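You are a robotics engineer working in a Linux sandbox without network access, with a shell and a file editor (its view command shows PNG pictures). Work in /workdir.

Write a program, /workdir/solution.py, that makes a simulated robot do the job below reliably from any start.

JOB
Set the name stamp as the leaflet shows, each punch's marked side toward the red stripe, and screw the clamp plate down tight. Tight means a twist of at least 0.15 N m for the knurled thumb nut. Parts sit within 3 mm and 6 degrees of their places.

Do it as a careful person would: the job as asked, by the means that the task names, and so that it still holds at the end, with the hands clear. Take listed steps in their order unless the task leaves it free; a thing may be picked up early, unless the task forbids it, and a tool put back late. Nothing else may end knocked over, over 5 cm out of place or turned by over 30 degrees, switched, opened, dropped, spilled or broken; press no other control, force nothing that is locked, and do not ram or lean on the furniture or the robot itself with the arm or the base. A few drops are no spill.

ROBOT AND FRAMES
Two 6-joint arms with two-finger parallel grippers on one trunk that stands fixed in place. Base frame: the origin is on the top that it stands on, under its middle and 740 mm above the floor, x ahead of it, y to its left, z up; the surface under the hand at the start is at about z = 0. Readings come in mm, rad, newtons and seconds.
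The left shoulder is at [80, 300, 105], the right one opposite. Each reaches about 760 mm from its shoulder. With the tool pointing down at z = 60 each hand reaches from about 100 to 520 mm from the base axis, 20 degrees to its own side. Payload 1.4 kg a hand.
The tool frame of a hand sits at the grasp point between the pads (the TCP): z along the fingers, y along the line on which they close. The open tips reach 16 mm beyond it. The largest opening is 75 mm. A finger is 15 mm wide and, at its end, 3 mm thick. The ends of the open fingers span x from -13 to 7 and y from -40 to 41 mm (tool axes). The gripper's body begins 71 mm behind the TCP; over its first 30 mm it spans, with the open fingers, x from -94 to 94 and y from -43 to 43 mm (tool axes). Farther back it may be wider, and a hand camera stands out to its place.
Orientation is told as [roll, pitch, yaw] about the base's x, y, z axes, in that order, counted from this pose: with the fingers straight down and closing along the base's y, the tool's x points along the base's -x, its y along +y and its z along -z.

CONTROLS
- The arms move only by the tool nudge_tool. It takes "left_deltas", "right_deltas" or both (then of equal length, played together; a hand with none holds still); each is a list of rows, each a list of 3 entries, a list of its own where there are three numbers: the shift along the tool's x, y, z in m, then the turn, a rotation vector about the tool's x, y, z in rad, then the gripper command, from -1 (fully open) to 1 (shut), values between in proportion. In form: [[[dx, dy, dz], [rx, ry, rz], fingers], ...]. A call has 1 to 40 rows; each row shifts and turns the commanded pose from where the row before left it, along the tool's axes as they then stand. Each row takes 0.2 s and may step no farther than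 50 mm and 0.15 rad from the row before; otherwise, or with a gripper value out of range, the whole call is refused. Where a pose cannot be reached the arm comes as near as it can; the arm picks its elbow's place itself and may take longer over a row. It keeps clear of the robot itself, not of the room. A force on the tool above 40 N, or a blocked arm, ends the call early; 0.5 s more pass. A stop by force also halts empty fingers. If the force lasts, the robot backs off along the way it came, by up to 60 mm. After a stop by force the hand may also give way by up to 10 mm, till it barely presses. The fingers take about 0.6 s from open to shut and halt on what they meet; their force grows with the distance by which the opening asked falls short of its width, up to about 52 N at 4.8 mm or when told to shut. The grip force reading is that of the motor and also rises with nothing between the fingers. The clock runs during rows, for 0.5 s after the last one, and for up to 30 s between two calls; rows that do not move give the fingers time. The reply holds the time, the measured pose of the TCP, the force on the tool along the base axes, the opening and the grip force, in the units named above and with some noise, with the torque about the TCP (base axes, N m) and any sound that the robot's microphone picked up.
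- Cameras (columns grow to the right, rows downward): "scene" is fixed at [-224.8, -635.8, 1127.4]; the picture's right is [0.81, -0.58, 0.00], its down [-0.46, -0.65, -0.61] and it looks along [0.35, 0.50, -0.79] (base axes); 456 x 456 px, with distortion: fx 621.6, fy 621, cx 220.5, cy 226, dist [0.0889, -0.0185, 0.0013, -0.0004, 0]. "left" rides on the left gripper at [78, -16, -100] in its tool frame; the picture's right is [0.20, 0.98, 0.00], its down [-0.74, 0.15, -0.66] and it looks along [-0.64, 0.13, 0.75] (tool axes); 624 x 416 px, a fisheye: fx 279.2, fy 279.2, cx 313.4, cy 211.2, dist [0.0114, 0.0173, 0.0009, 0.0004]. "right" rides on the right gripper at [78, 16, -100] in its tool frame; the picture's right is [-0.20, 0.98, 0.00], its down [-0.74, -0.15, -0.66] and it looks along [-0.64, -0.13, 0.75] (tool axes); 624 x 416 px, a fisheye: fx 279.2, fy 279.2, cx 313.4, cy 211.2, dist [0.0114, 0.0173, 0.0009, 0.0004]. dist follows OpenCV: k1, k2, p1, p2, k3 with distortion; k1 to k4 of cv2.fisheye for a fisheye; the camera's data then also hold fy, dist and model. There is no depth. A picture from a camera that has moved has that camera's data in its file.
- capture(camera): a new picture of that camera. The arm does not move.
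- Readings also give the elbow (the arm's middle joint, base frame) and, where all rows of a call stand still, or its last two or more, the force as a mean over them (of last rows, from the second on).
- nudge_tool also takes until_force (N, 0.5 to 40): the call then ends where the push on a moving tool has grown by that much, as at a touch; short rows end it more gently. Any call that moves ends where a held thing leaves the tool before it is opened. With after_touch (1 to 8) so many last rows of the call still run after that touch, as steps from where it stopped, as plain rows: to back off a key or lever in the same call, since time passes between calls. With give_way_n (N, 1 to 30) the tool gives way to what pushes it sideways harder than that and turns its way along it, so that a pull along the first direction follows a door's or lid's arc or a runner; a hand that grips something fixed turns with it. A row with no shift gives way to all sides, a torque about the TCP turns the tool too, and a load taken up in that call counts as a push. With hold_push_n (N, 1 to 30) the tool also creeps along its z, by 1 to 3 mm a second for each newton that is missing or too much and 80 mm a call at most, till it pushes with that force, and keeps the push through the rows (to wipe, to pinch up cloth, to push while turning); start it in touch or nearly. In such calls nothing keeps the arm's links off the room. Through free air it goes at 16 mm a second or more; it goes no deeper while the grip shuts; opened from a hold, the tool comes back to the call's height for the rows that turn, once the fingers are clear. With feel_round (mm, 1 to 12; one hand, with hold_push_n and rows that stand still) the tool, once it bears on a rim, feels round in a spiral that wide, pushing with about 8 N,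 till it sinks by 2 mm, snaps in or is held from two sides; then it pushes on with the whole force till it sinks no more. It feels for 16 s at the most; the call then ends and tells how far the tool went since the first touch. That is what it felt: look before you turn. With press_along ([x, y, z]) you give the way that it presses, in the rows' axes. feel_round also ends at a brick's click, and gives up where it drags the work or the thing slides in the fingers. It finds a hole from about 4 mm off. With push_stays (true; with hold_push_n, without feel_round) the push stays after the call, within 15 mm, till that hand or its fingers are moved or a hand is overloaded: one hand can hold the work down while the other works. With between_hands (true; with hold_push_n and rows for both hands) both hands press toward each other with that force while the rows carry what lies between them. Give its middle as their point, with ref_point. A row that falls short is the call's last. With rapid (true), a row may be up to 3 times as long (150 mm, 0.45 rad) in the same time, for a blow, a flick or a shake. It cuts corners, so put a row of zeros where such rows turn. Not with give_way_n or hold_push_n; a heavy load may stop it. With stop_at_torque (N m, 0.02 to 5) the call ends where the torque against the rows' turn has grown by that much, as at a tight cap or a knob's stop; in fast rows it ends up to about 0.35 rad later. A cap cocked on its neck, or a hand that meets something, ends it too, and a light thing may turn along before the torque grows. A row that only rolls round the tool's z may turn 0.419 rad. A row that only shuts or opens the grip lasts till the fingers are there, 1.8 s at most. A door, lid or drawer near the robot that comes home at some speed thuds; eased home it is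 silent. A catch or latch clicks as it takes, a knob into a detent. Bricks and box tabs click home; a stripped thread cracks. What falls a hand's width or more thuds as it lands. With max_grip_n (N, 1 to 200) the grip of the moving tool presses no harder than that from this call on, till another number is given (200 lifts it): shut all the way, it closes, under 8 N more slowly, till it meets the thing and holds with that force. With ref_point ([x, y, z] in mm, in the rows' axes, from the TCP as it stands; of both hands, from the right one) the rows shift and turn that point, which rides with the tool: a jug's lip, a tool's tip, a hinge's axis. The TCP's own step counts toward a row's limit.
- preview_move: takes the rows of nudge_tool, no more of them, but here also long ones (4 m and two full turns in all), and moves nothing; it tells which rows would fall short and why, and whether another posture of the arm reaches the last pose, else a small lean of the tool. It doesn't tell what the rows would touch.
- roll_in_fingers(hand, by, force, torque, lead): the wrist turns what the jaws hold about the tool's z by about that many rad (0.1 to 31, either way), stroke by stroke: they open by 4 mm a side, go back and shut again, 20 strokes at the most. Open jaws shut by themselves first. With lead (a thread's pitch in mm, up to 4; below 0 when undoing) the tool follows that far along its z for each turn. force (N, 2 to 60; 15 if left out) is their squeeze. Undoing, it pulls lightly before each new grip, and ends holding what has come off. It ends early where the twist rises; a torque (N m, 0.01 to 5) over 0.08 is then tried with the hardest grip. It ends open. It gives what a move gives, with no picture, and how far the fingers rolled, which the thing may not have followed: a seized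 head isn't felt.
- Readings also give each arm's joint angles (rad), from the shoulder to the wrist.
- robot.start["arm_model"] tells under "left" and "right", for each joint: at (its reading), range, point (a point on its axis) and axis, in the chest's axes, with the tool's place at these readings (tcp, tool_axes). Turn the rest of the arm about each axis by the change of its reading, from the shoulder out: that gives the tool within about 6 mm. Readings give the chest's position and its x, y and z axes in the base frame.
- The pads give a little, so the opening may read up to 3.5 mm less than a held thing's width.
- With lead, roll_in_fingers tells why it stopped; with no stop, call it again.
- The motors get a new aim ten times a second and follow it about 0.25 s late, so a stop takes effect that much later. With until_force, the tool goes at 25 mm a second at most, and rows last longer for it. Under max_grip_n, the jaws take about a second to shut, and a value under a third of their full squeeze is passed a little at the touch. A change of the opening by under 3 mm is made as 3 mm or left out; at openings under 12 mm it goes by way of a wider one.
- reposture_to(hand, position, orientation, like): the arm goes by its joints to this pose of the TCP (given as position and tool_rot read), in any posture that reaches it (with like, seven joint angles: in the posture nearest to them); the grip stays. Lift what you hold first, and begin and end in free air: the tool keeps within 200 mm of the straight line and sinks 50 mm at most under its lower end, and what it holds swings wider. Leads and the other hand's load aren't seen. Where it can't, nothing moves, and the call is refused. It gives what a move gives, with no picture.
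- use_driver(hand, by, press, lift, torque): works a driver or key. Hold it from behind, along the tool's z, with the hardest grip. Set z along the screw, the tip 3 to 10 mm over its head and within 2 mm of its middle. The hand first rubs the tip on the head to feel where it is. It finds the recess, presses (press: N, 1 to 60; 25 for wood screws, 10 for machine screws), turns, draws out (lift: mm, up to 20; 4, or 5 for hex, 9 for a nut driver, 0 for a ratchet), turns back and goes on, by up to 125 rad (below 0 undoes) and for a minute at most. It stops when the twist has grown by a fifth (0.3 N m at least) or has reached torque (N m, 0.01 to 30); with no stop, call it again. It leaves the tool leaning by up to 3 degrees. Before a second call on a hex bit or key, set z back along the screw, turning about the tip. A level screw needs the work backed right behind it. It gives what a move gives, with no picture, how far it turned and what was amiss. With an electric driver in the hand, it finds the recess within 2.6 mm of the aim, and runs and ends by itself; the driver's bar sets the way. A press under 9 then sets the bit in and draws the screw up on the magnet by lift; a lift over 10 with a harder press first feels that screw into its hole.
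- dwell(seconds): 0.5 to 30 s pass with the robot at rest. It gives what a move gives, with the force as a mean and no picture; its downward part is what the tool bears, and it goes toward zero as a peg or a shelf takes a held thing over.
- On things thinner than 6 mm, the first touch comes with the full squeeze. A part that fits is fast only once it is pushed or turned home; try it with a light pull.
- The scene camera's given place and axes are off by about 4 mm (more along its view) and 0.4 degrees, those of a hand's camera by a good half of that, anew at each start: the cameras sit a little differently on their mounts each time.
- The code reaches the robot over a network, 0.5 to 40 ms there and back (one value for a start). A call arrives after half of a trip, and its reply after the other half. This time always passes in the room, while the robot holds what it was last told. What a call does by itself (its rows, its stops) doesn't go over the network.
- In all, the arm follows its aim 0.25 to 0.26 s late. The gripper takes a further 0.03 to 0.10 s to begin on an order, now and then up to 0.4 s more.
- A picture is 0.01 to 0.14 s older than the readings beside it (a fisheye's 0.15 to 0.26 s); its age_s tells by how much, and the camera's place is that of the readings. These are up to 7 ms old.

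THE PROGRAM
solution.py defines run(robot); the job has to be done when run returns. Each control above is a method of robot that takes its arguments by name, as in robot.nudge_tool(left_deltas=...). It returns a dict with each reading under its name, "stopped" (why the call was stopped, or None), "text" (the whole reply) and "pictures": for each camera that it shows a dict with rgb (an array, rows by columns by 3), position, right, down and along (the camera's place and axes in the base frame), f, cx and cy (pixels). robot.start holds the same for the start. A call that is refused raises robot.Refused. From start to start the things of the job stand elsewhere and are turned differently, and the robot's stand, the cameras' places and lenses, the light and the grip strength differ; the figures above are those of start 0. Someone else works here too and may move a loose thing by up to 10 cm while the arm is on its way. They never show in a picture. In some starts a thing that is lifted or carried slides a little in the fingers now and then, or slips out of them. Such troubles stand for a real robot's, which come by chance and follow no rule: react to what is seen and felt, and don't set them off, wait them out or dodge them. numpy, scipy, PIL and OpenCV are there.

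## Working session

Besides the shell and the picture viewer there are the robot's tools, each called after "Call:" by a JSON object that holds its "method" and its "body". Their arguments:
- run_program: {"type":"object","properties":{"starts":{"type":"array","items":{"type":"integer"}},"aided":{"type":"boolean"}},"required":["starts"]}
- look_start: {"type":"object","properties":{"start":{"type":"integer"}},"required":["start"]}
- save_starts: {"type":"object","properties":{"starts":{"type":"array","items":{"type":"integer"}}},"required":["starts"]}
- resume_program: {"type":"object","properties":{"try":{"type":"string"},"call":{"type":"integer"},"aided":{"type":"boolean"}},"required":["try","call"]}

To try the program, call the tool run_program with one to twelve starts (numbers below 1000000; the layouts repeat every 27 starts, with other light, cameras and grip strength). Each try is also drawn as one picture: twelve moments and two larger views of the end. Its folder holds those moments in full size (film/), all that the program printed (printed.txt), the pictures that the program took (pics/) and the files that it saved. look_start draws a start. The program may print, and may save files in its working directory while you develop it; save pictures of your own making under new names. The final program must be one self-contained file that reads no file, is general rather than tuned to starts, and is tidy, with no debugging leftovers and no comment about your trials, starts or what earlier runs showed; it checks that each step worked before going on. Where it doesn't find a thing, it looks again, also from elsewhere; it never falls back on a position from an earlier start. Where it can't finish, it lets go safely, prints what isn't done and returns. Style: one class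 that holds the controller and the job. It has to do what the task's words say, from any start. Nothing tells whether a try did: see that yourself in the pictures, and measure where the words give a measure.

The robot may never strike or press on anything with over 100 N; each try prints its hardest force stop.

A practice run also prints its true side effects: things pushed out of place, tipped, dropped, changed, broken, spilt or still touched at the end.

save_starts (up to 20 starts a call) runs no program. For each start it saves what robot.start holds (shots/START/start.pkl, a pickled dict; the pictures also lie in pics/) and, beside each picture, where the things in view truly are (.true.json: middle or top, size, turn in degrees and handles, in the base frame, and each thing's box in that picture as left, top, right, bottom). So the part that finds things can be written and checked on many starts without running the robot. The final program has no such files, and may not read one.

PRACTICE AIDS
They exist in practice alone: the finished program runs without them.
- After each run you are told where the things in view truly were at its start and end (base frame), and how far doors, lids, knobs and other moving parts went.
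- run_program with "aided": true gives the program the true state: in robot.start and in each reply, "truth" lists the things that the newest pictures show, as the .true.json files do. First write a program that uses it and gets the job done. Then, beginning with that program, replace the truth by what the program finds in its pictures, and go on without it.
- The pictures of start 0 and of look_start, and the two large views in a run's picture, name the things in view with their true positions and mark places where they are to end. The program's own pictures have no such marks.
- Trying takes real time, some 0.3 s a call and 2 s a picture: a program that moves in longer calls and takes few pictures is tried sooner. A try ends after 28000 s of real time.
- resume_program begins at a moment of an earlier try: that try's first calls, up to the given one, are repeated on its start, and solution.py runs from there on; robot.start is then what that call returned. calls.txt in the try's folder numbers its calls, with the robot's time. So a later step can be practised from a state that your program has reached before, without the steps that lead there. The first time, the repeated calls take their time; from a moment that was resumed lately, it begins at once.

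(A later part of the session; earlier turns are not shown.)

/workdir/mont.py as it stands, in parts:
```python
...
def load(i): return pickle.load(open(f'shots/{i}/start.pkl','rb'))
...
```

View /workdir/v/a.png

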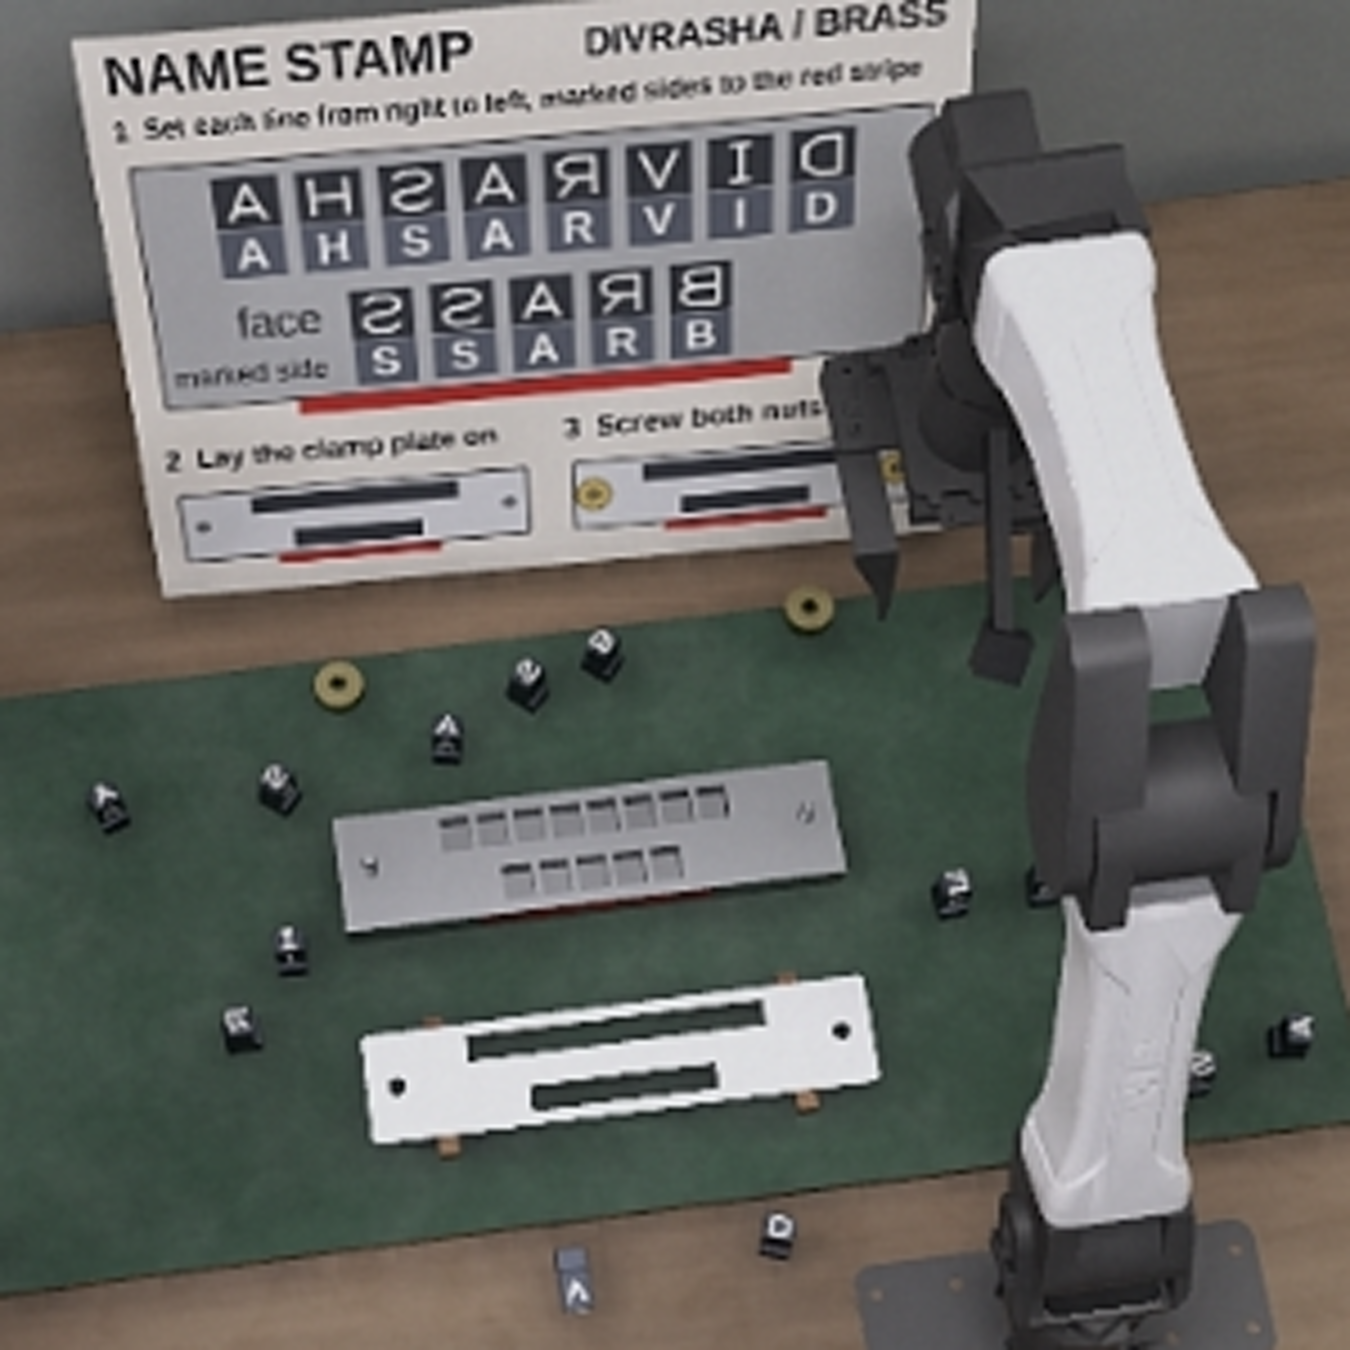

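View /workdir/v/b.png

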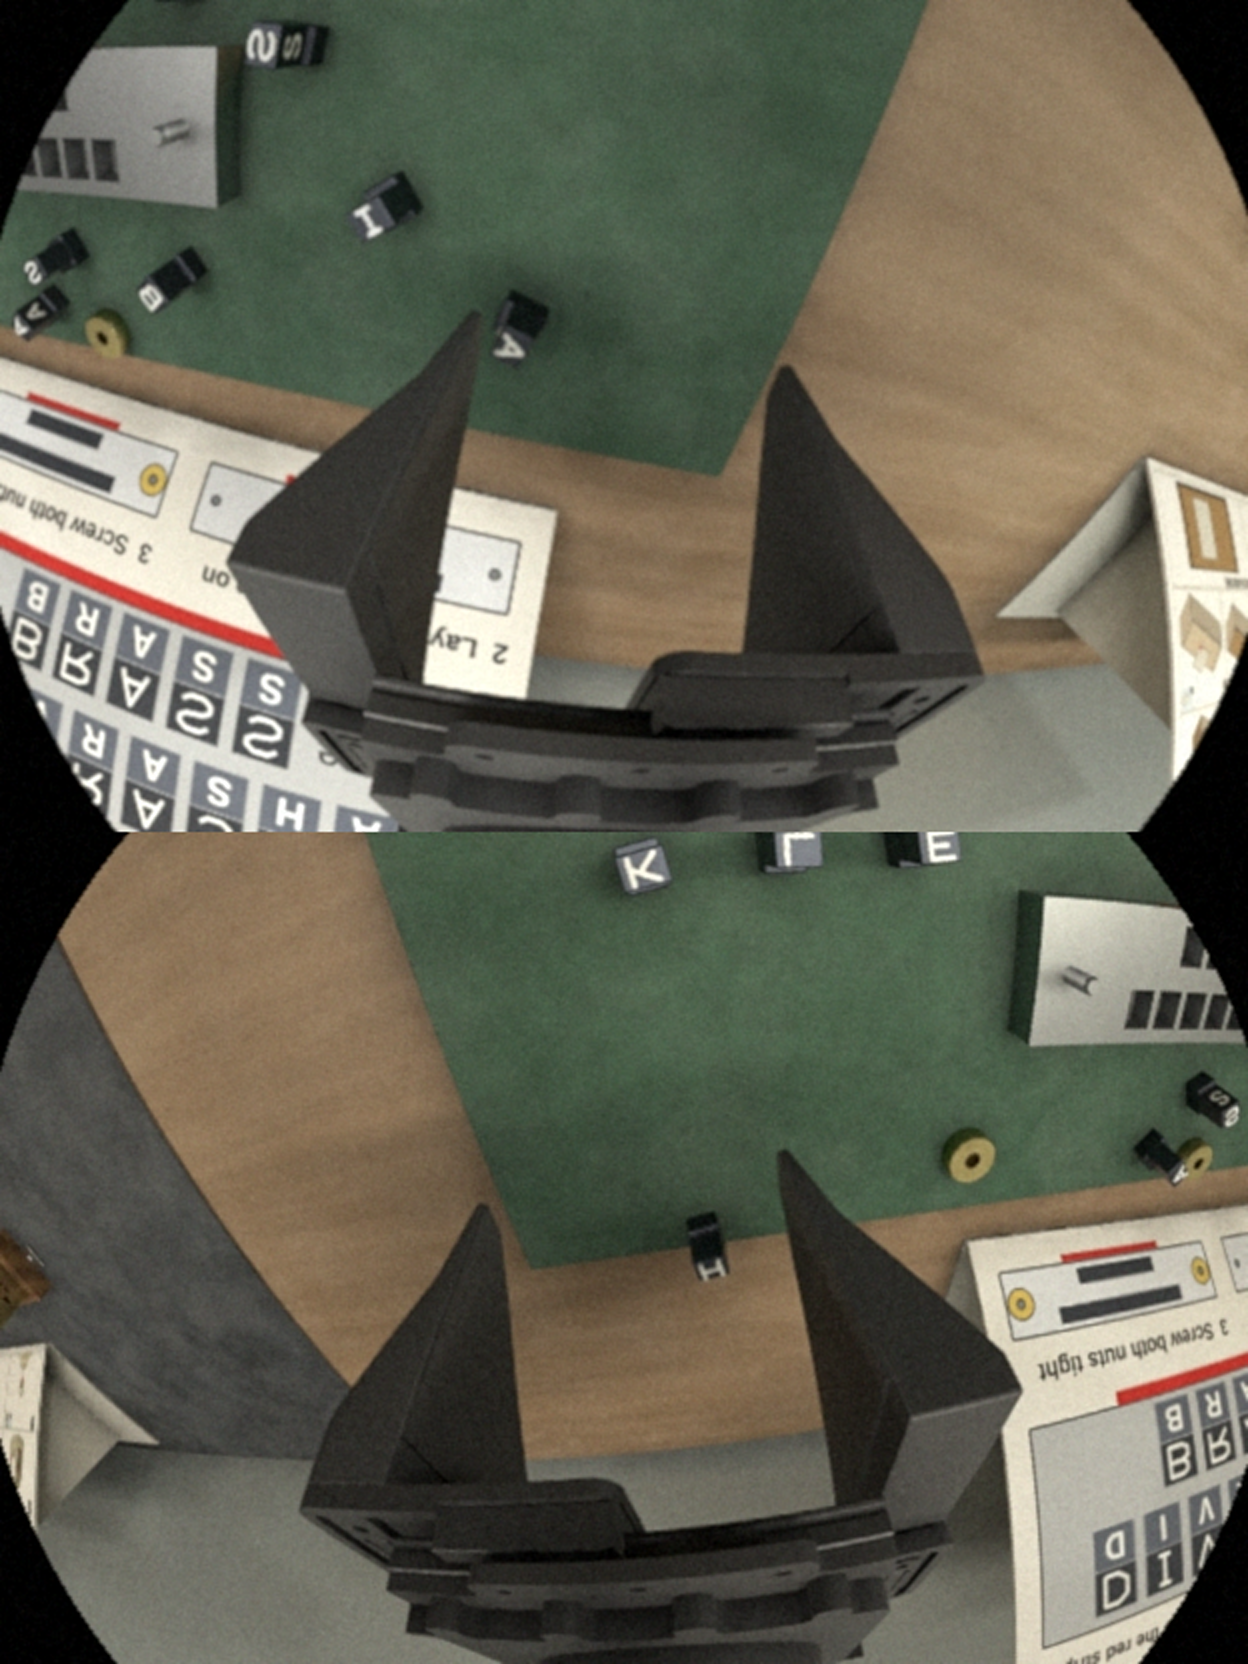

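```bash
cd /workdir; ls runs runs/*; python3 - <<'E'
import cv2
im=cv2.imread('runs/003_start19/pics/000_scene.png')
cv2.imwrite('v/a.png',cv2.resize(im,None,fx=2.5,fy=2.5,interpolation=cv2.INTER_CUBIC))
E
```

```text
runs:
003_start19

runs/003_start19:
pics
```

View /workdir/v/a.png

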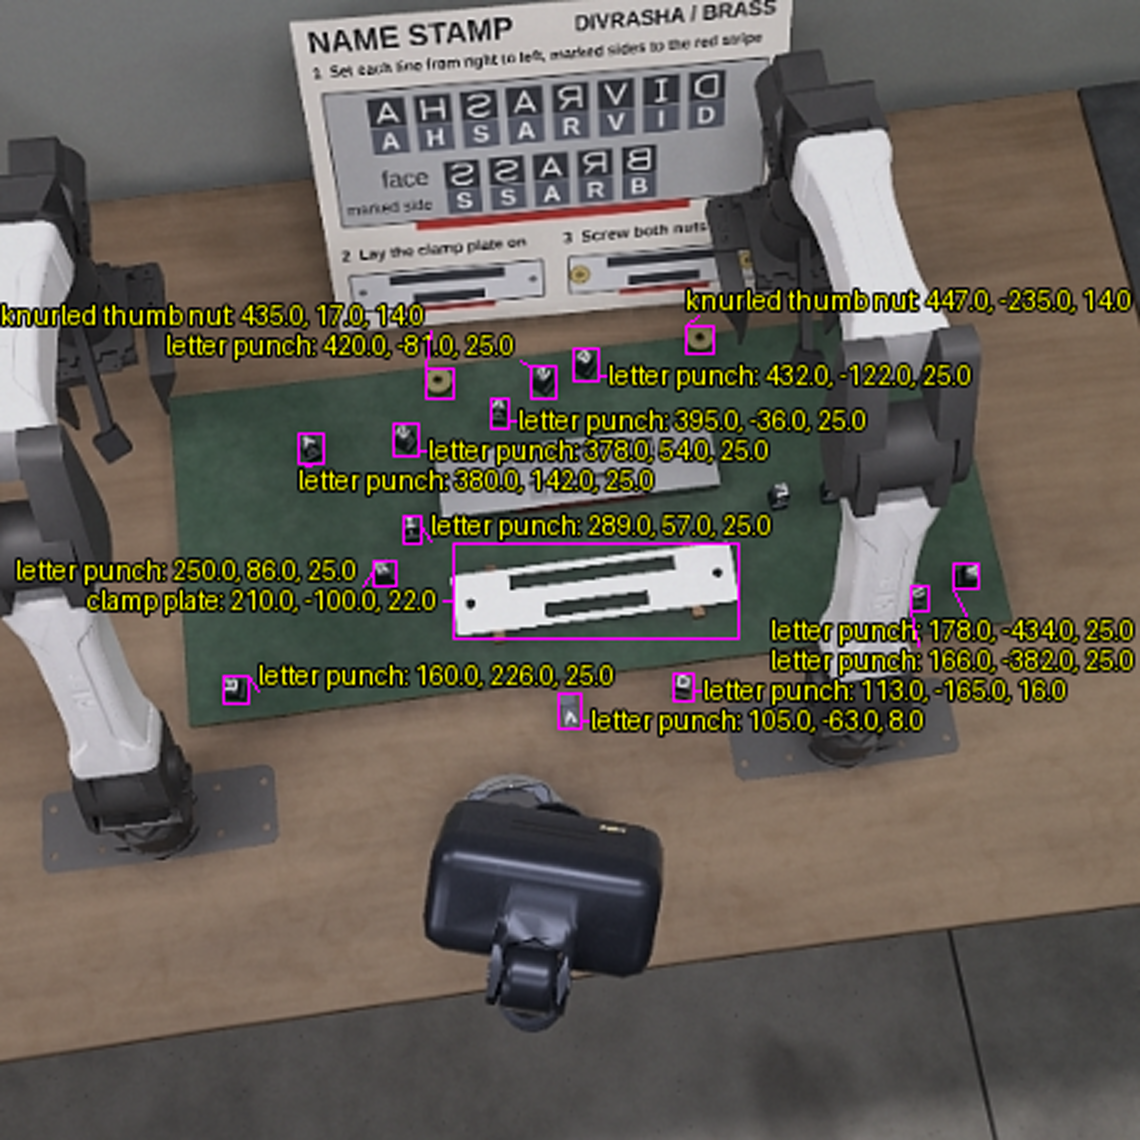

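```bash
cd /workdir; cat > solution.py <<'E'
import numpy as np, pickle, os, time
from scipy.spatial.transform import Rotation as Ro
R0=np.diag([-1.,1,-1])
def rot(rpy): return Ro.from_euler('xyz',rpy).as_matrix()@R0
def run(robot):
    print(os.getcwd(), os.listdir('.'), os.cpu_count())
    t=time.process_time(); a=np.random.rand(1000,1000); [np.sin(a) for _ in range(20)]; print('cpu',time.process_time()-t)
    log=[]
    r=robot.start
    cmd={h:[np.array(r[h+'_position']),rot(r[h+'_tool_rot'])] for h in ('left','right')}
    def go(h,p,rpy,g=-1,**k):
        p0,Ra=cmd[h]; Rb=rot(np.radians(rpy)); p=np.array(p,float)
        rv=Ro.from_matrix(Ra.T@Rb).as_rotvec()
        n=int(max(1,np.ceil(np.linalg.norm(p-p0)/30),np.ceil(np.linalg.norm(rv)/0.14)))
        rows=[];Rc=Ra
        for i in range(n):
            rows.append([list(Rc.T@(p-p0)/n/1000),list(rv/n),g]); Rc=Rc@Ro.from_rotvec(rv/n).as_matrix()
        t=time.time()
        r=robot.nudge_tool(**{h+'_deltas':rows},**k)
        cmd[h]=[p,Rb]
        print('go',h,p,rpy,'->',r[h+'_position'],np.degrees(r[h+'_tool_rot']).round(1),r[h+'_contact_force'],r[h+'_joint angles'],r['clock'],r['stopped'],list(r['pictures']),round(time.time()-t,2))
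        return r
    def cap(c):
        t=time.time(); r=robot.capture(camera=c); log.append(r); print('cap',round(time.time()-t,2),r['clock']); return r
    r=go('left',[380,250,130],[0,0,0]); print(r['text']); print(r.keys())
    r=cap('left'); print(r['text'])
    for p,rpy in [([370,100,130],[0,0,0]),([370,0,130],[0,0,0]),([370,0,80],[0,0,0]),([370,0,80],[0,0,-45]),([370,0,80],[0,0,-90]),([370,0,130],[0,0,-90]),([370,60,70],[0,0,-90]),([370,-60,70],[0,0,-90]),([370,-100,70],[0,0,-90]),
        ([370,0,100],[0,0,-130]),([370,0,100],[0,30,0]),([260,0,100],[0,0,-90]),([260,0,100],[0,0,0]),([260,0,100],[0,30,0]),([342,156,100],[0,0,0]),([342,156,60],[0,0,0]),([342,156,60],[0,0,-96]),([318,99,60],[0,0,-90]),([318,99,60],[0,0,0]),([398,201,60],[0,0,-53]),([398,201,60],[0,0,37])]:
        go('left',p,rpy); cap('left')
    go('left',[398,201,100],[0,0,0],1); cap('left')
    go('left',[398,201,100],[0,0,0],0.5); cap('left')
    for d in [1,1,1,1,1,1,-1,-1,-1,-1,-1,-1]:
        go('left',cmd['left'][0]+[d,d,0],[0,0,0],0.5)
    cap('scene')
    pickle.dump(log,open('log.pkl','wb'))
E
```

```text
(no output)
```

Call:
{"method": "run_program", "body": {"starts": [0], "aided": true}}

```text
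start 0: the program crashed; ended at 1 s after 2 calls; force stops 0; side effects: none; picture: runs/004_start0/film.png
truly, at the start (base frame, mm): letter punch middle [223.0, -336.0, 25.0], turned -54.0 degrees; letter punch middle [398.0, 201.0, 25.0], turned -53.0 degrees; letter punch middle [160.0, 103.0, 16.0], turned -21.0 degrees; letter punch middle [318.0, 99.0, 25.0], turned 90.0 degrees; letter punch middle [342.0, 156.0, 25.0], turned 174.0 degrees; letter punch middle [493.0, -276.0, 25.0], turned 100.0 degrees; letter punch middle [437.0, 258.0, 25.0], turned -17.0 degrees; letter punch middle [444.0, 96.0, 25.0], turned 41.0 degrees; letter punch middle [236.0, 225.0, 25.0], turned 177.0 degrees; letter punch middle [477.0, -12.0, 25.0], turned -133.0 degrees; letter punch middle [165.0, -53.0, 16.0], turned -60.0 degrees; letter punch middle [442.0, 15.0, 25.0], turned -61.0 degrees; clamp plate middle [260.0, 0.0, 22.0], turned -90.0 degrees; knurled thumb nut middle [488.0, 32.0, 14.0], turned 168.0 degrees; knurled thumb nut middle [467.0, -143.0, 14.0], turned 55.0 degrees; spare punch middle [326.0, -276.0, 25.0], turned -85.0 degrees
truly, at the end (base frame, mm): letter punch middle [223.0, -336.0, 25.0], turned -54.0 degrees; letter punch middle [398.0, 201.0, 25.0], turned -53.0 degrees; letter punch middle [160.0, 103.0, 16.0], turned -21.0 degrees; letter punch middle [318.0, 99.0, 25.0], turned 90.0 degrees; letter punch middle [342.0, 156.0, 25.0], turned 174.0 degrees; letter punch middle [493.0, -276.0, 25.0], turned 100.0 degrees; letter punch middle [437.0, 258.0, 25.0], turned -17.0 degrees; letter punch middle [444.0, 96.0, 25.0], turned 41.0 degrees; letter punch middle [236.0, 225.0, 25.0], turned 177.0 degrees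; letter punch middle [477.0, -12.0, 25.0], turned -133.0 degrees; letter punch middle [165.0, -53.0, 16.0], turned -60.0 degrees; letter punch middle [442.0, 15.0, 25.0], turned -61.0 degrees; clamp plate middle [260.0, 0.0, 22.0], turned -90.0 degrees; knurled thumb nut middle [488.0, 32.0, 14.0], turned 168.0 degrees; knurled thumb nut middle [467.0, -143.0, 14.0], turned 55.0 degrees; spare punch middle [326.0, -276.0, 25.0], turned -85.0 degrees
/workdir/runs/004_start0 ['.link', 'solution.py', 'printed.txt', 'pics'] 2
cpu 0.31196124999999997
go left [380. 250. 130.] [0, 0, 0] -> [387.1, 248.5, 124.8] [-1.  -0.1 -1.2] [6.3, -0.5, 2.5] [0.133, 0.398, 0.0, 1.346, 1.395, 1.555, 0.113] 1.3 None [] 0.65
clock: 1.3
left_position: [387.1, 248.5, 124.8]
left_tool_rot: [-0.018, -0.002, -0.021]
left_contact_force: [6.3, -0.5, 2.5]
left_wrist_torque: [-0.04, -0.06, -0.06]
left_finger_gap: 75.1
left_gripper_force: 0.0
left_joint angles: [0.133, 0.398, 0.0, 1.346, 1.395, 1.555, 0.113]
left_elbow: [180.9, 284.1, 348.0]
right_position: [398.7, -293.7, 121.3]
right_tool_rot: [0.012, 0.017, -0.005]
right_contact_force: [0.1, -0.9, -0.7]
right_wrist_torque: [0.01, 0.02, 0.02]
right_finger_gap: 75.1
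right_gripper_force: 0.1
right_joint angles: [0.01, 0.452, 0.0, 1.286, 1.421, 1.559, 0.016]
right_elbow: [194.9, -299.1, 343.0]
left joints allow a turn about the tool's z of: [2.269, -1.92]
chest position: [-0.2, -0.0, 105.1]
chest axes: [[1.0, 0.0, 0.0], [0.0, 1.0, 0.0], [0.0, 0.0, 1.0]]
dict_keys(['stopped', 'text', 'clock', 'left_position', 'left_tool_rot', 'left_contact_force', 'left_wrist_torque', 'left_finger_gap', 'left_gripper_force', 'left_joint angles', 'left_elbow', 'right_position', 'right_tool_rot', 'right_contact_force', 'right_wrist_torque', 'right_finger_gap', 'right_gripper_force', 'right_joint angles', 'right_elbow', "left joints allow a turn about the tool's z of", 'chest position', 'chest axes', 'truth', 'pictures'])
Traceback (most recent call last):
  File "solution.py", line 26, in run
    r=cap('left'); print(r['text'])
  File "solution.py", line 24, in cap
    t=time.time(); r=robot.capture(camera=c); log.append(r); print('cap',round(time.time()-t,2),r['clock']); return r
                                                                                                ~^^^^^^^^^
KeyError: 'clock'
```

```bash
cd /workdir; sed -i "s/log.append(r); print('cap',round(time.time()-t,2),r\['clock'\]); return r/r['last']=last[0]; log.append(r); print('cap',round(time.time()-t,2),list(r)); return r/; s/^        cmd\[h\]=\[p,Rb\]/        cmd[h]=[p,Rb]; last[0]=r/; s/^    log=\[\]/    log=[]; last=[None]/" solution.py
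```

```text
(no output)
```

Call:
{"method": "run_program", "body": {"starts": [0], "aided": true}}

```text
start 0: the program ran to its end; ended at 46 s after 61 calls; force stops 2, the hardest at 51 N; side effects: none; picture: runs/005_start0/film.png
truly, at the start (base frame, mm): letter punch middle [223.0, -336.0, 25.0], turned -54.0 degrees; letter punch middle [398.0, 201.0, 25.0], turned -53.0 degrees; letter punch middle [160.0, 103.0, 16.0], turned -21.0 degrees; letter punch middle [318.0, 99.0, 25.0], turned 90.0 degrees; letter punch middle [342.0, 156.0, 25.0], turned 174.0 degrees; letter punch middle [493.0, -276.0, 25.0], turned 100.0 degrees; letter punch middle [437.0, 258.0, 25.0], turned -17.0 degrees; letter punch middle [444.0, 96.0, 25.0], turned 41.0 degrees; letter punch middle [236.0, 225.0, 25.0], turned 177.0 degrees; letter punch middle [477.0, -12.0, 25.0], turned -133.0 degrees; letter punch middle [165.0, -53.0, 16.0], turned -60.0 degrees; letter punch middle [442.0, 15.0, 25.0], turned -61.0 degrees; clamp plate middle [260.0, 0.0, 22.0], turned -90.0 degrees; knurled thumb nut middle [488.0, 32.0, 14.0], turned 168.0 degrees; knurled thumb nut middle [467.0, -143.0, 14.0], turned 55.0 degrees; spare punch middle [326.0, -276.0, 25.0], turned -85.0 degrees
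truly, at the end (base frame, mm): letter punch middle [223.0, -336.0, 25.0], turned -54.0 degrees; letter punch middle [398.0, 201.0, 25.0], turned -53.0 degrees; letter punch middle [160.0, 103.0, 16.0], turned -21.0 degrees; letter punch middle [318.0, 99.0, 25.0], turned 90.0 degrees; letter punch middle [342.0, 156.0, 25.0], turned 174.0 degrees; letter punch middle [493.0, -276.0, 25.0], turned 100.0 degrees; letter punch middle [437.0, 258.0, 25.0], turned -17.0 degrees; letter punch middle [444.0, 96.0, 25.0], turned 41.0 degrees; letter punch middle [236.0, 225.0, 25.0], turned 177.0 degrees; letter punch middle [477.0, -12.0, 25.0], turned -133.0 degrees; letter punch middle [165.0, -53.0, 16.0], turned -60.0 degrees; letter punch middle [442.0, 15.0, 25.0], turned -61.0 degrees; clamp plate middle [260.0, 0.0, 22.0], turned -90.0 degrees; knurled thumb nut middle [488.0, 32.0, 14.0], turned 168.0 degrees; knurled thumb nut middle [467.0, -143.0, 14.0], turned 55.0 degrees; name stamp leaflet middle [654.0, 71.0, 133.0], turned -90.0 degrees
.7, -0.3] [0.417, 1.265, 0.0, 0.173, 1.443, 1.339, -0.667] 36.3 stopped in row 1 (left hand): the arm was blocked (hand on something outside); the commanded pose is now the measured one [] 0.56
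cap 0.93 ['stopped', 'text', 'taken', 'truth', 'pictures', 'last']
go left [398. 201. 100.] [0, 0, 0] -> [545.8, 70.5, 42.3] [ -0.7 -20.8 -62.2] [-2.1, 0.5, -5.0] [0.417, 1.248, 0.0, 0.173, 1.438, 1.339, -0.639] 37.3 None [] 0.64
cap 0.93 ['stopped', 'text', 'taken', 'truth', 'pictures', 'last']
go left [399. 202. 100.] [0, 0, 0] -> [546.4, 70.5, 44.4] [ -0.5 -21.  -62.3] [-3.1, 2.1, -4.7] [0.417, 1.244, 0.0, 0.171, 1.438, 1.339, -0.639] 38.1 None [] 0.43
go left [400. 203. 100.] [0, 0, 0] -> [553.7, 67.1, 60.1] [  1.6 -23.5 -63.1] [-2.3, 0.4, -3.2] [0.417, 1.208, 0.0, 0.19, 1.401, 1.339, -0.637] 38.8 None [] 0.46
go left [401. 204. 100.] [0, 0, 0] -> [559.3, 65.0, 81.1] [  3.9 -26.  -64. ] [-0.2, 0.4, 1.4] [0.417, 1.168, 0.0, 0.199, 1.377, 1.339, -0.637] 39.5 None [] 0.55
go left [402. 205. 100.] [0, 0, 0] -> [558.1, 65.6, 78.4] [  3.5 -25.6 -63.8] [-0.3, -0.8, 1.6] [0.417, 1.168, 0.0, 0.206, 1.381, 1.339, -0.637] 40.3 None [] 0.53
go left [403. 206. 100.] [0, 0, 0] -> [554.9, 66.6, 73.6] [  2.7 -24.7 -63.5] [0.3, 0.7, 2.2] [0.417, 1.173, 0.0, 0.213, 1.389, 1.339, -0.637] 41.0 None [] 0.64
go left [404. 207. 100.] [0, 0, 0] -> [554.7, 66.8, 73.0] [  2.6 -24.6 -63.4] [-0.8, -0.2, 0.5] [0.417, 1.178, 0.0, 0.202, 1.395, 1.339, -0.637] 41.7 None [] 0.49
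go left [403. 206. 100.] [0, 0, 0] -> [552.9, 67.4, 68.8] [  2.1 -24.1 -63.2] [3.7, -1.3, 4.8] [0.417, 1.229, 0.0, 0.112, 1.445, 1.339, -0.635] 42.5 None [] 0.61
go left [402. 205. 100.] [0, 0, 0] -> [554.1, 66.8, 69.6] [  2.7 -24.7 -63.5] [2.1, -1.0, 1.6] [0.419, 1.265, 0.0, 0.035, 1.471, 1.339, -0.635] 43.2 None [] 0.51
go left [401. 204. 100.] [0, 0, 0] -> [555.7, 66.1, 77.2] [  3.5 -25.6 -63.8] [1.7, -1.0, 2.3] [0.417, 1.26, 0.0, 0.016, 1.475, 1.339, -0.635] 43.9 None [] 0.36
go left [400. 203. 100.] [0, 0, 0] -> [550.3, 67.9, 65.8] [  1.8 -23.8 -63.1] [-3.2, 2.6, -2.6] [0.419, 1.272, 0.0, 0.031, 1.489, 1.339, -0.634] 44.6 None [] 0.47
go left [399. 202. 100.] [0, 0, 0] -> [552.0, 67.5, 70.1] [  2.3 -24.4 -63.2] [6.1, -4.1, 4.7] [0.419, 1.26, 0.0, 0.04, 1.478, 1.339, -0.634] 45.4 None [] 0.51
go left [398. 201. 100.] [0, 0, 0] -> [551.9, 67.3, 70.1] [  2.3 -24.4 -63.2] [7.6, -2.9, 4.7] [0.419, 1.26, 0.0, 0.04, 1.478, 1.339, -0.634] 46.1 None [] 0.64
cap 0.53 ['stopped', 'text', 'taken', 'truth', 'pictures', 'last']
```

```bash
cd /workdir; grep -v '^cap' runs/005_start0/printed.txt | grep '^go' | head -26| cut -c1-330; ls runs/005_start0 runs/005_start0/pics | head -30; python3 -c "
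import pickle
L=pickle.load(open('runs/005_start0/log.pkl','rb'))
print(L[1]['text'],L[1]['taken'],L[1]['truth'])"
```

```text
go left [380. 250. 130.] [0, 0, 0] -> [386.3, 248.3, 124.5] [-1.   0.  -1.1] [5.8, -0.6, 2.1] [0.133, 0.396, 0.0, 1.351, 1.393, 1.553, 0.113] 1.4 None [] 0.74
go left [370. 100. 130.] [0, 0, 0] -> [369.9, 100.6, 131.8] [-1.1 -0.7 -1.1] [-7.5, 3.9, -3.9] [0.51, 0.527, 0.0, 1.126, 1.468, 1.56, 0.49] 3.2 None [] 1.34
go left [370.   0. 130.] [0, 0, 0] -> [373.3, 61.6, 130.1] [-1.6 -1.7 -0.6] [-7.7, 5.4, -6.0] [0.586, 0.618, 0.0, 0.988, 1.496, 1.564, 0.574] 4.3 None [] 0.74
go left [370.   0.  80.] [0, 0, 0] -> [364.6, 67.5, 78.1] [ 0.6  1.7 -0.4] [5.4, -2.4, 1.8] [0.586, 0.625, 0.0, 1.196, 1.353, 1.564, 0.579] 5.3 None [] 0.64
go left [370.   0.  80.] [0, 0, -45] -> [367.0, 66.0, 81.2] [ -0.4  -0.7 -42.4] [-6.6, 6.0, -2.4] [0.658, 0.627, 0.0, 1.173, 1.33, 1.564, -0.082] 7.0 None [] 1.02
go left [370.   0.  80.] [0, 0, -90] -> [368.5, 66.4, 70.5] [ -1.4   0.8 -87. ] [7.3, -6.3, 0.9] [0.726, 0.611, 0.0, 1.244, 1.312, 1.564, -0.792] 8.8 None [] 1.16
go left [370.   0. 130.] [0, 0, -90] -> [373.2, 62.1, 119.3] [  0.2  -0.7 -88.7] [-1.5, 2.9, -2.8] [0.728, 0.606, 0.0, 1.054, 1.471, 1.564, -0.82] 9.8 None [] 0.72
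go left [370.  60.  70.] [0, 0, -90] -> [361.5, 124.0, 60.7] [ -2.7   1.5 -88.9] [5.4, -5.6, -0.5] [0.627, 0.464, 0.0, 1.513, 1.216, 1.564, -0.925] 11.0 None [] 0.75
go left [370. -60.  70.] [0, 0, -90] -> [373.2, -0.3, 72.2] [  1.4  -2.1 -91.3] [-6.3, 6.5, -2.8] [0.831, 0.763, 0.0, 0.979, 1.358, 1.564, -0.761] 12.4 None [] 0.7
go left [ 370. -100.   70.] [0, 0, -90] -> [377.2, -42.2, 69.2] [  2.4  -3.5 -90.8] [-6.2, 8.3, -4.7] [0.881, 0.949, 0.0, 0.649, 1.468, 1.564, -0.702] 13.5 None [] 0.62
go left [370.   0. 100.] [0, 0, -130] -> [362.8, 67.8, 92.3] [  -1.    -0.2 -127.3] [3.9, -4.7, 3.1] [0.766, 0.457, 0.0, 1.391, 1.311, 1.564, -1.456] 15.1 None [] 0.82
go left [370.   0. 100.] [0, 30, 0] -> [366.8, 63.2, 96.8] [  -4.6    3.2 -102.4] [-8.2, 6.5, -3.5] [0.757, 0.651, 0.0, 1.087, 1.501, 1.578, -1.026] 16.7 None [] 1.05
go left [260.   0. 100.] [0, 0, -90] -> [373.4, 127.0, 65.3] [   6.8   -7.  -147.1] [5.5, -3.6, 1.2] [0.539, 0.227, 0.0, 1.799, 1.061, 1.41, -2.016] 18.7 None [] 1.08
go left [260.   0. 100.] [0, 0, 0] -> [373.5, 125.6, 71.0] [ -5.6  -9.6 -61. ] [-6.0, 2.6, -2.2] [0.492, 0.407, 0.0, 1.534, 1.115, 1.398, -0.572] 21.6 None [] 2.15
go left [260.   0. 100.] [0, 30, 0] -> [377.4, 121.8, 68.6] [ -6.7   8.4 -60.8] [-7.9, 5.6, -2.6] [0.555, 0.717, 0.0, 1.115, 1.494, 1.539, -0.499] 23.0 None [] 1.06
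go left [342. 156. 100.] [0, 0, 0] -> [526.0, 124.2, 80.2] [ -0.7 -16.2 -58.7] [-14.2, 3.9, -6.0] [0.353, 0.972, 0.0, 0.553, 1.4, 1.386, -0.654] 24.7 None [] 1.32
go left [342. 156.  60.] [0, 0, 0] -> [494.8, 130.9, 40.6] [ -6.8  -9.4 -58. ] [8.6, -2.5, 6.3] [0.36, 0.963, 0.0, 0.733, 1.388, 1.377, -0.656] 25.7 None [] 0.92
go left [342. 156.  60.] [0, 0, -96] -> [487.6, 123.1, 33.2] [   8.2  -10.7 -139.2] [6.2, -2.2, 4.8] [0.394, 0.665, 0.0, 1.29, 1.141, 1.34, -2.018] 28.4 None [] 4.21
go left [318.  99.  60.] [0, 0, -90] -> [447.9, 102.6, 34.0] [   8.4   -8.  -136.7] [7.2, -3.2, 0.7] [0.497, 0.525, 0.0, 1.513, 1.005, 1.393, -1.869] 29.6 None [] 2.3
go left [318.  99.  60.] [0, 0, 0] -> [440.2, 102.9, 42.1] [ -7.9  -9.4 -45.7] [-8.2, 3.9, -1.7] [0.442, 0.712, 0.0, 1.178, 1.147, 1.386, -0.358] 32.7 None [] 4.14
go left [398. 201.  60.] [0, 0, -53] -> [549.6, 91.4, 70.4] [  4.8 -20.  -73. ] [-16.6, 6.4, 4.5] [0.398, 1.063, 0.0, 0.433, 1.354, 1.361, -0.831] 34.6 stopped in row 6 (left hand): the force on the tool passed its limit at 40 N (the readings are from after the stop); the commanded pose is now the measured one [] 1.92
go left [398. 201.  60.] [0, 0, 37] -> [553.4, 64.8, 70.0] [  1.8 -24.4 -62.2] [-17.4, 7.0, 14.0] [0.421, 1.166, 0.0, 0.239, 1.375, 1.339, -0.616] 35.6 stopped in row 3 (left hand): the force on the tool passed its limit at 51 N (the readings are from after the stop); the commanded pose is now the measured one [] 0.96
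go left [398. 201. 100.] [0, 0, 0] -> [545.0, 72.0, 33.1] [ -0.9 -19.8 -63.7] [6.1, -1.7, -0.3] [0.417, 1.265, 0.0, 0.173, 1.443, 1.339, -0.667] 36.3 stopped in row 1 (left hand): the arm was blocked (hand on something outside); the commanded pose is now the measured one [] 0.56
go left [398. 201. 100.] [0, 0, 0] -> [545.8, 70.5, 42.3] [ -0.7 -20.8 -62.2] [-2.1, 0.5, -5.0] [0.417, 1.248, 0.0, 0.173, 1.438, 1.339, -0.639] 37.3 None [] 0.64
go left [399. 202. 100.] [0, 0, 0] -> [546.4, 70.5, 44.4] [ -0.5 -21.  -62.3] [-3.1, 2.1, -4.7] [0.417, 1.244, 0.0, 0.171, 1.438, 1.339, -0.639] 38.1 None [] 0.43
go left [400. 203. 100.] [0, 0, 0] -> [553.7, 67.1, 60.1] [  1.6 -23.5 -63.1] [-2.3, 0.4, -3.2] [0.417, 1.208, 0.0, 0.19, 1.401, 1.339, -0.637] 38.8 None [] 0.46
runs/005_start0:
calls.txt
film
film.png
log.pkl
pics
printed.txt
solution.py

runs/005_start0/pics:
000_left.json
000_left.png
000_right.json
000_right.png
000_scene.json
000_scene.png
002_left.json
002_left.png
004_left.json
004_left.png
006_left.json
006_left.png
009_left.json
009_left.png
011_left.json
011_left.png
013_left.json
013_left.png
015_left.json
015_left.png
taken  [{'name': 'letter punch', 'centre': [223.0, -336.0, 25.0], 'size': [15.0, 18.0, 31.0], 'yaw': -54.0, 'tilt': 0, 'foot_top_z': [9.0, 40.0]}, {'name': 'letter punch', 'centre': [398.0, 201.0, 25.0], 'size': [15.0, 18.0, 31.0], 'yaw': -53.0, 'tilt': 0, 'foot_top_z': [9.0, 40.0]}, {'name': 'letter punch', 'centre': [160.0, 103.0, 16.0], 'size': [15.0, 18.0, 31.0], 'yaw': -21.0, 'tilt': 0, 'foot_top_z': [0.0, 31.0]}, {'name': 'letter punch', 'centre': [318.0, 99.0, 25.0], 'size': [15.0, 18.0, 31.0], 'yaw': 90.0, 'tilt': 0, 'foot_top_z': [9.0, 40.0]}, {'name': 'letter punch', 'centre': [342.0, 156.0, 25.0], 'size': [15.0, 18.0, 31.0], 'yaw': 174.0,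 'tilt': 0, 'foot_top_z': [9.0, 40.0]}, {'name': 'letter punch', 'centre': [493.0, -276.0, 25.0], 'size': [15.0, 18.0, 31.0], 'yaw': 100.0, 'tilt': 0, 'foot_top_z': [9.0, 40.0]}, {'name': 'letter punch', 'centre': [437.0, 258.0, 25.0], 'size': [15.0, 18.0, 31.0], 'yaw': -17.0, 'tilt': 0, 'foot_top_z': [9.0, 40.0]}, {'name': 'letter punch', 'centre': [444.0, 96.0, 25.0], 'size': [15.0, 18.0, 31.0], 'yaw': 41.0, 'tilt': 0, 'foot_top_z': [9.0, 40.0]}, {'name': 'letter punch', 'centre': [236.0, 225.0, 25.0], 'size': [15.0, 18.0, 31.0], 'yaw': 177.0, 'tilt': 0, 'foot_top_z': [9.0, 40.0]}, {'name': 'letter punch', 'centre': [477.0, -12.0, 25.0], 'size': [15.0, 18.0, 31.0], 'yaw': -133.0, 'tilt': 0, 'foot_top_z': [9.0, 40.0]}, {'name': 'letter punch', 'centre': [165.0, -53.0, 16.0], 'size': [15.0, 18.0, 31.0], 'yaw': -60.0, 'tilt': 0, 'foot_top_z': [0.0, 31.0]}, {'name': 'letter punch', 'centre': [442.0, 15.0, 25.0], 'size': [15.0, 18.0, 31.0], 'yaw': -61.0, 'tilt': 0, 'foot_top_z': [9.0, 40.0]}, {'name': 'clamp plate', 'centre': [260.0, 0.0, 22.0], 'size': [254.0, 56.0, 6.0], 'yaw': -90.0, 'tilt': 0, 'foot_top_z': [19.0, 25.0]}, {'name': 'knurled thumb nut', 'centre': [488.0, 32.0, 14.0], 'size': [26.0, 26.0, 10.0], 'yaw': 168.0, 'tilt': 0, 'foot_top_z': [9.0, 20.0]}, {'name': 'knurled thumb nut', 'centre': [467.0, -143.0, 14.0], 'size': [26.0, 26.0, 10.0], 'yaw': 55.0, 'tilt': 0, 'foot_top_z': [9.0, 20.0]}, {'name': 'spare punch', 'centre': [326.0, -276.0, 25.0], 'size': [15.0, 18.0, 31.0], 'yaw': -85.0, 'tilt': 0, 'foot_top_z': [9.0, 40.0]}]
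```

View /workdir/runs/005_start0/film.png

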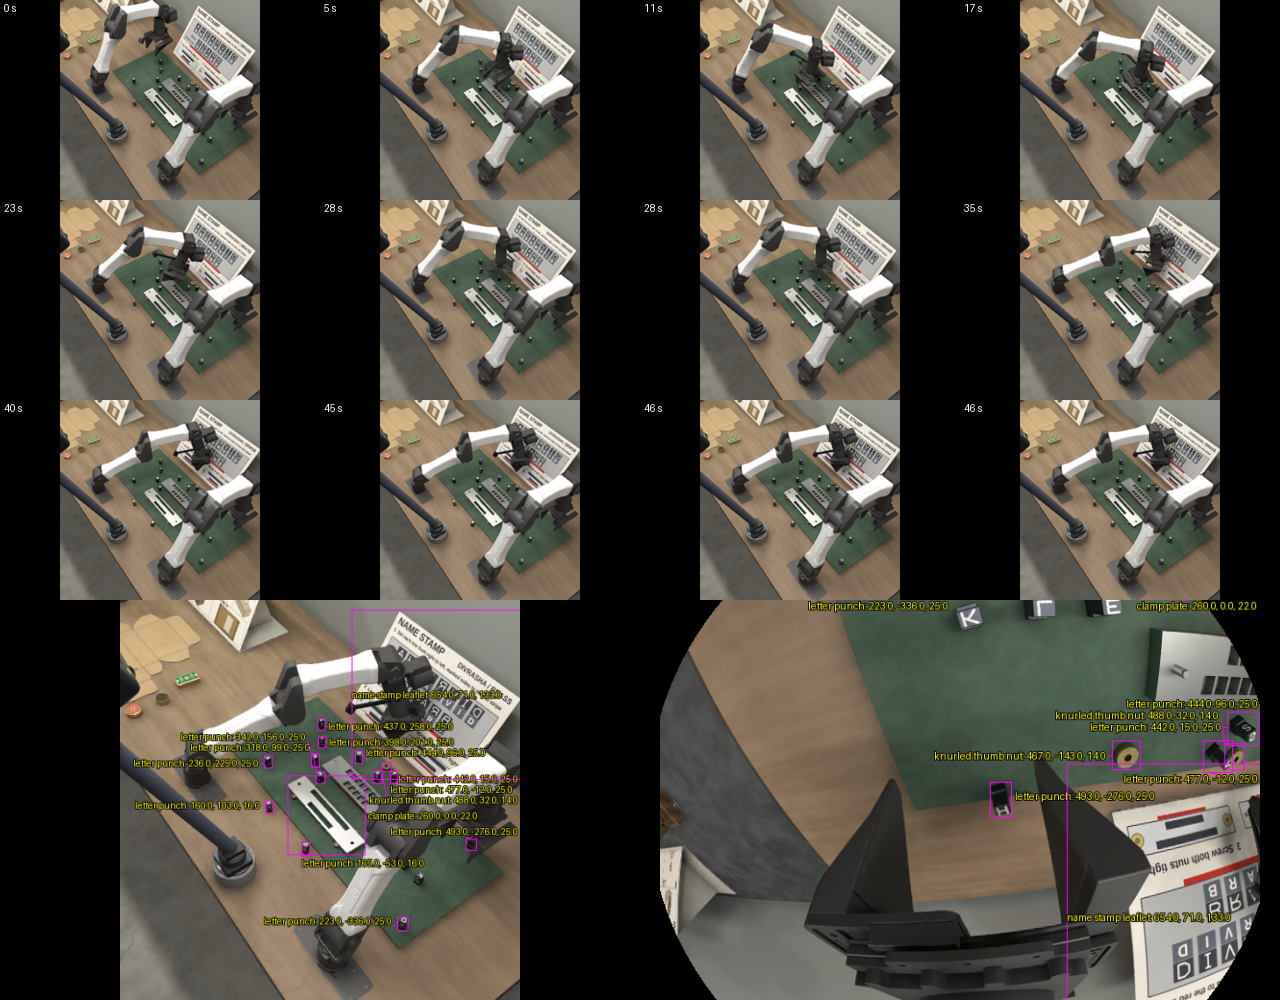

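```bash
cd /workdir; python3 -c "
import pickle
L=pickle.load(open('runs/005_start0/log.pkl','rb'))
print(L[2]['last']['text']); print(list(L[2]['last']))
for i,l in enumerate(L):
    t=l['last']['text'].split('\n')
    print(i,[x for x in t if not x.startswith(('left_','right_','chest','clock','left joints'))])
"; head -20 runs/005_start0/calls.txt
```

```text
clock: 4.3
left_position: [373.3, 61.6, 130.1]
left_tool_rot: [-0.028, -0.03, -0.01]
left_contact_force: [-7.7, 5.4, -6.0]
left_wrist_torque: [-0.16, -0.19, -0.07]
left_finger_gap: 75.1
left_gripper_force: 0.2
left_joint angles: [0.586, 0.618, 0.0, 0.988, 1.496, 1.564, 0.574]
left_elbow: [203.9, 204.1, 320.0]
left hand out of reach, approached as far as the arm can: row 2 (row 2: joint 4 at its end (1 is at the shoulder); short by 15.0 mm and 0.0 rad)
right_position: [398.7, -293.7, 121.3]
right_tool_rot: [0.012, 0.017, -0.005]
right_contact_force: [-0.4, 0.0, -0.3]
right_wrist_torque: [0.01, 0.01, -0.01]
right_finger_gap: 75.1
right_gripper_force: 0.0
right_joint angles: [0.01, 0.452, 0.0, 1.286, 1.421, 1.559, 0.016]
right_elbow: [194.9, -299.1, 343.0]
left joints allow a turn about the tool's z of: [0.175, -1.396]
chest position: [-0.2, -0.0, 105.1]
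chest axes: [[1.0, 0.0, 0.0], [0.0, 1.0, 0.0], [0.0, 0.0, 1.0]]
['stopped', 'text', 'clock', 'left_position', 'left_tool_rot', 'left_contact_force', 'left_wrist_torque', 'left_finger_gap', 'left_gripper_force', 'left_joint angles', 'left_elbow', 'left hand out of reach, approached as far as the arm can', 'right_position', 'right_tool_rot', 'right_contact_force', 'right_wrist_torque', 'right_finger_gap', 'right_gripper_force', 'right_joint angles', 'right_elbow', "left joints allow a turn about the tool's z of", 'chest position', 'chest axes', 'truth', 'pictures']
0 []
1 []
2 ['left hand out of reach, approached as far as the arm can: row 2 (row 2: joint 4 at its end (1 is at the shoulder); short by 15.0 mm and 0.0 rad)']
3 []
4 []
5 []
6 []
7 []
8 []
9 ['left hand out of reach, approached as far as the arm can: row 2 (row 2: joint 4 at its end (1 is at the shoulder); short by 5.0 mm and 0.0 rad)']
10 []
11 ['left hand out of reach, approached as far as the arm can: row 5 (row 5: joint 4 at its end (1 is at the shoulder); short by 2.0 mm and 0.105 rad)']
12 ['left hand out of reach, approached as far as the arm can: row 7 (row 7: joint 6 at its end (1 is at the shoulder); short by 5.0 mm and 0.052 rad)']
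13 []
14 ['left hand out of reach, approached as far as the arm can: row 4 (row 4: joint 4 at its end (1 is at the shoulder); short by 1.0 mm and 0.122 rad)']
15 ['left hand out of reach, approached as far as the arm can: row 5 (row 5: joint 4 at its end (1 is at the shoulder); short by 21.0 mm and 0.052 rad)']
16 []
17 ['left hand out of reach, approached as far as the arm can: row 11 (row 11: joint 6 at its end (1 is at the shoulder); short by 1.0 mm and 0.105 rad)']
18 []
19 []
20 ['left hand out of reach, approached as far as the arm can: row 5 (row 5: joint 4 at its end (1 is at the shoulder); short by 6.0 mm and 0.035 rad)', 'stops so far: 1, the hardest at 40 N', 'stopped in row 6 (left hand): the force on the tool passed its limit at 40 N (the readings are from after the stop); the commanded pose is now the measured one']
21 ["left hand out of reach, approached as far as the arm can: row 2 (row 2: the arm can't take that pose from this posture; short by 2.0 mm and 0.14 rad)", 'stops so far: 2, the hardest at 51 N', 'stopped in row 3 (left hand): the force on the tool passed its limit at 51 N (the readings are from after the stop); the commanded pose is now the measured one']
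22 ['left hand out of reach, approached as far as the arm can: row 1 (row 1: joint 3, 4 at its end (1 is at the shoulder); short by 7.0 mm and 0.105 rad)', 'stops so far: 3, the hardest at 51 N', 'stopped in row 1 (left hand): the arm was blocked (hand on something outside); the commanded pose is now the measured one']
23 ['stops so far: 3, the hardest at 51 N']
24 ['stops so far: 3, the hardest at 51 N']
1 1.4 s nudge_tool
2 1.5 s capture
3 3.2 s nudge_tool
4 3.2 s capture
5 4.3 s nudge_tool
6 4.3 s capture
7 5.3 s nudge_tool
8 5.3 s capture
9 7.0 s nudge_tool
10 7.1 s capture
11 8.8 s nudge_tool
12 8.9 s capture
13 9.8 s nudge_tool
14 9.8 s capture
15 11.0 s nudge_tool
16 11.0 s capture
17 12.4 s nudge_tool
18 12.4 s capture
19 13.5 s nudge_tool
20 13.6 s capture
```

```bash
cd /workdir; python3 -c "
import pickle,cv2,numpy as np
L=pickle.load(open('runs/005_start0/log.pkl','rb'))
ims=[L[i]['pictures']['left']['rgb'] for i in (3,5,8,9)]
M=np.vstack([np.hstack(ims[:2]),np.hstack(ims[2:])])
cv2.imwrite('v/a.png',cv2.resize(M,None,fx=1.5,fy=1.5,interpolation=cv2.INTER_CUBIC)[:,:,::-1])
"
```

```text
(no output)
```

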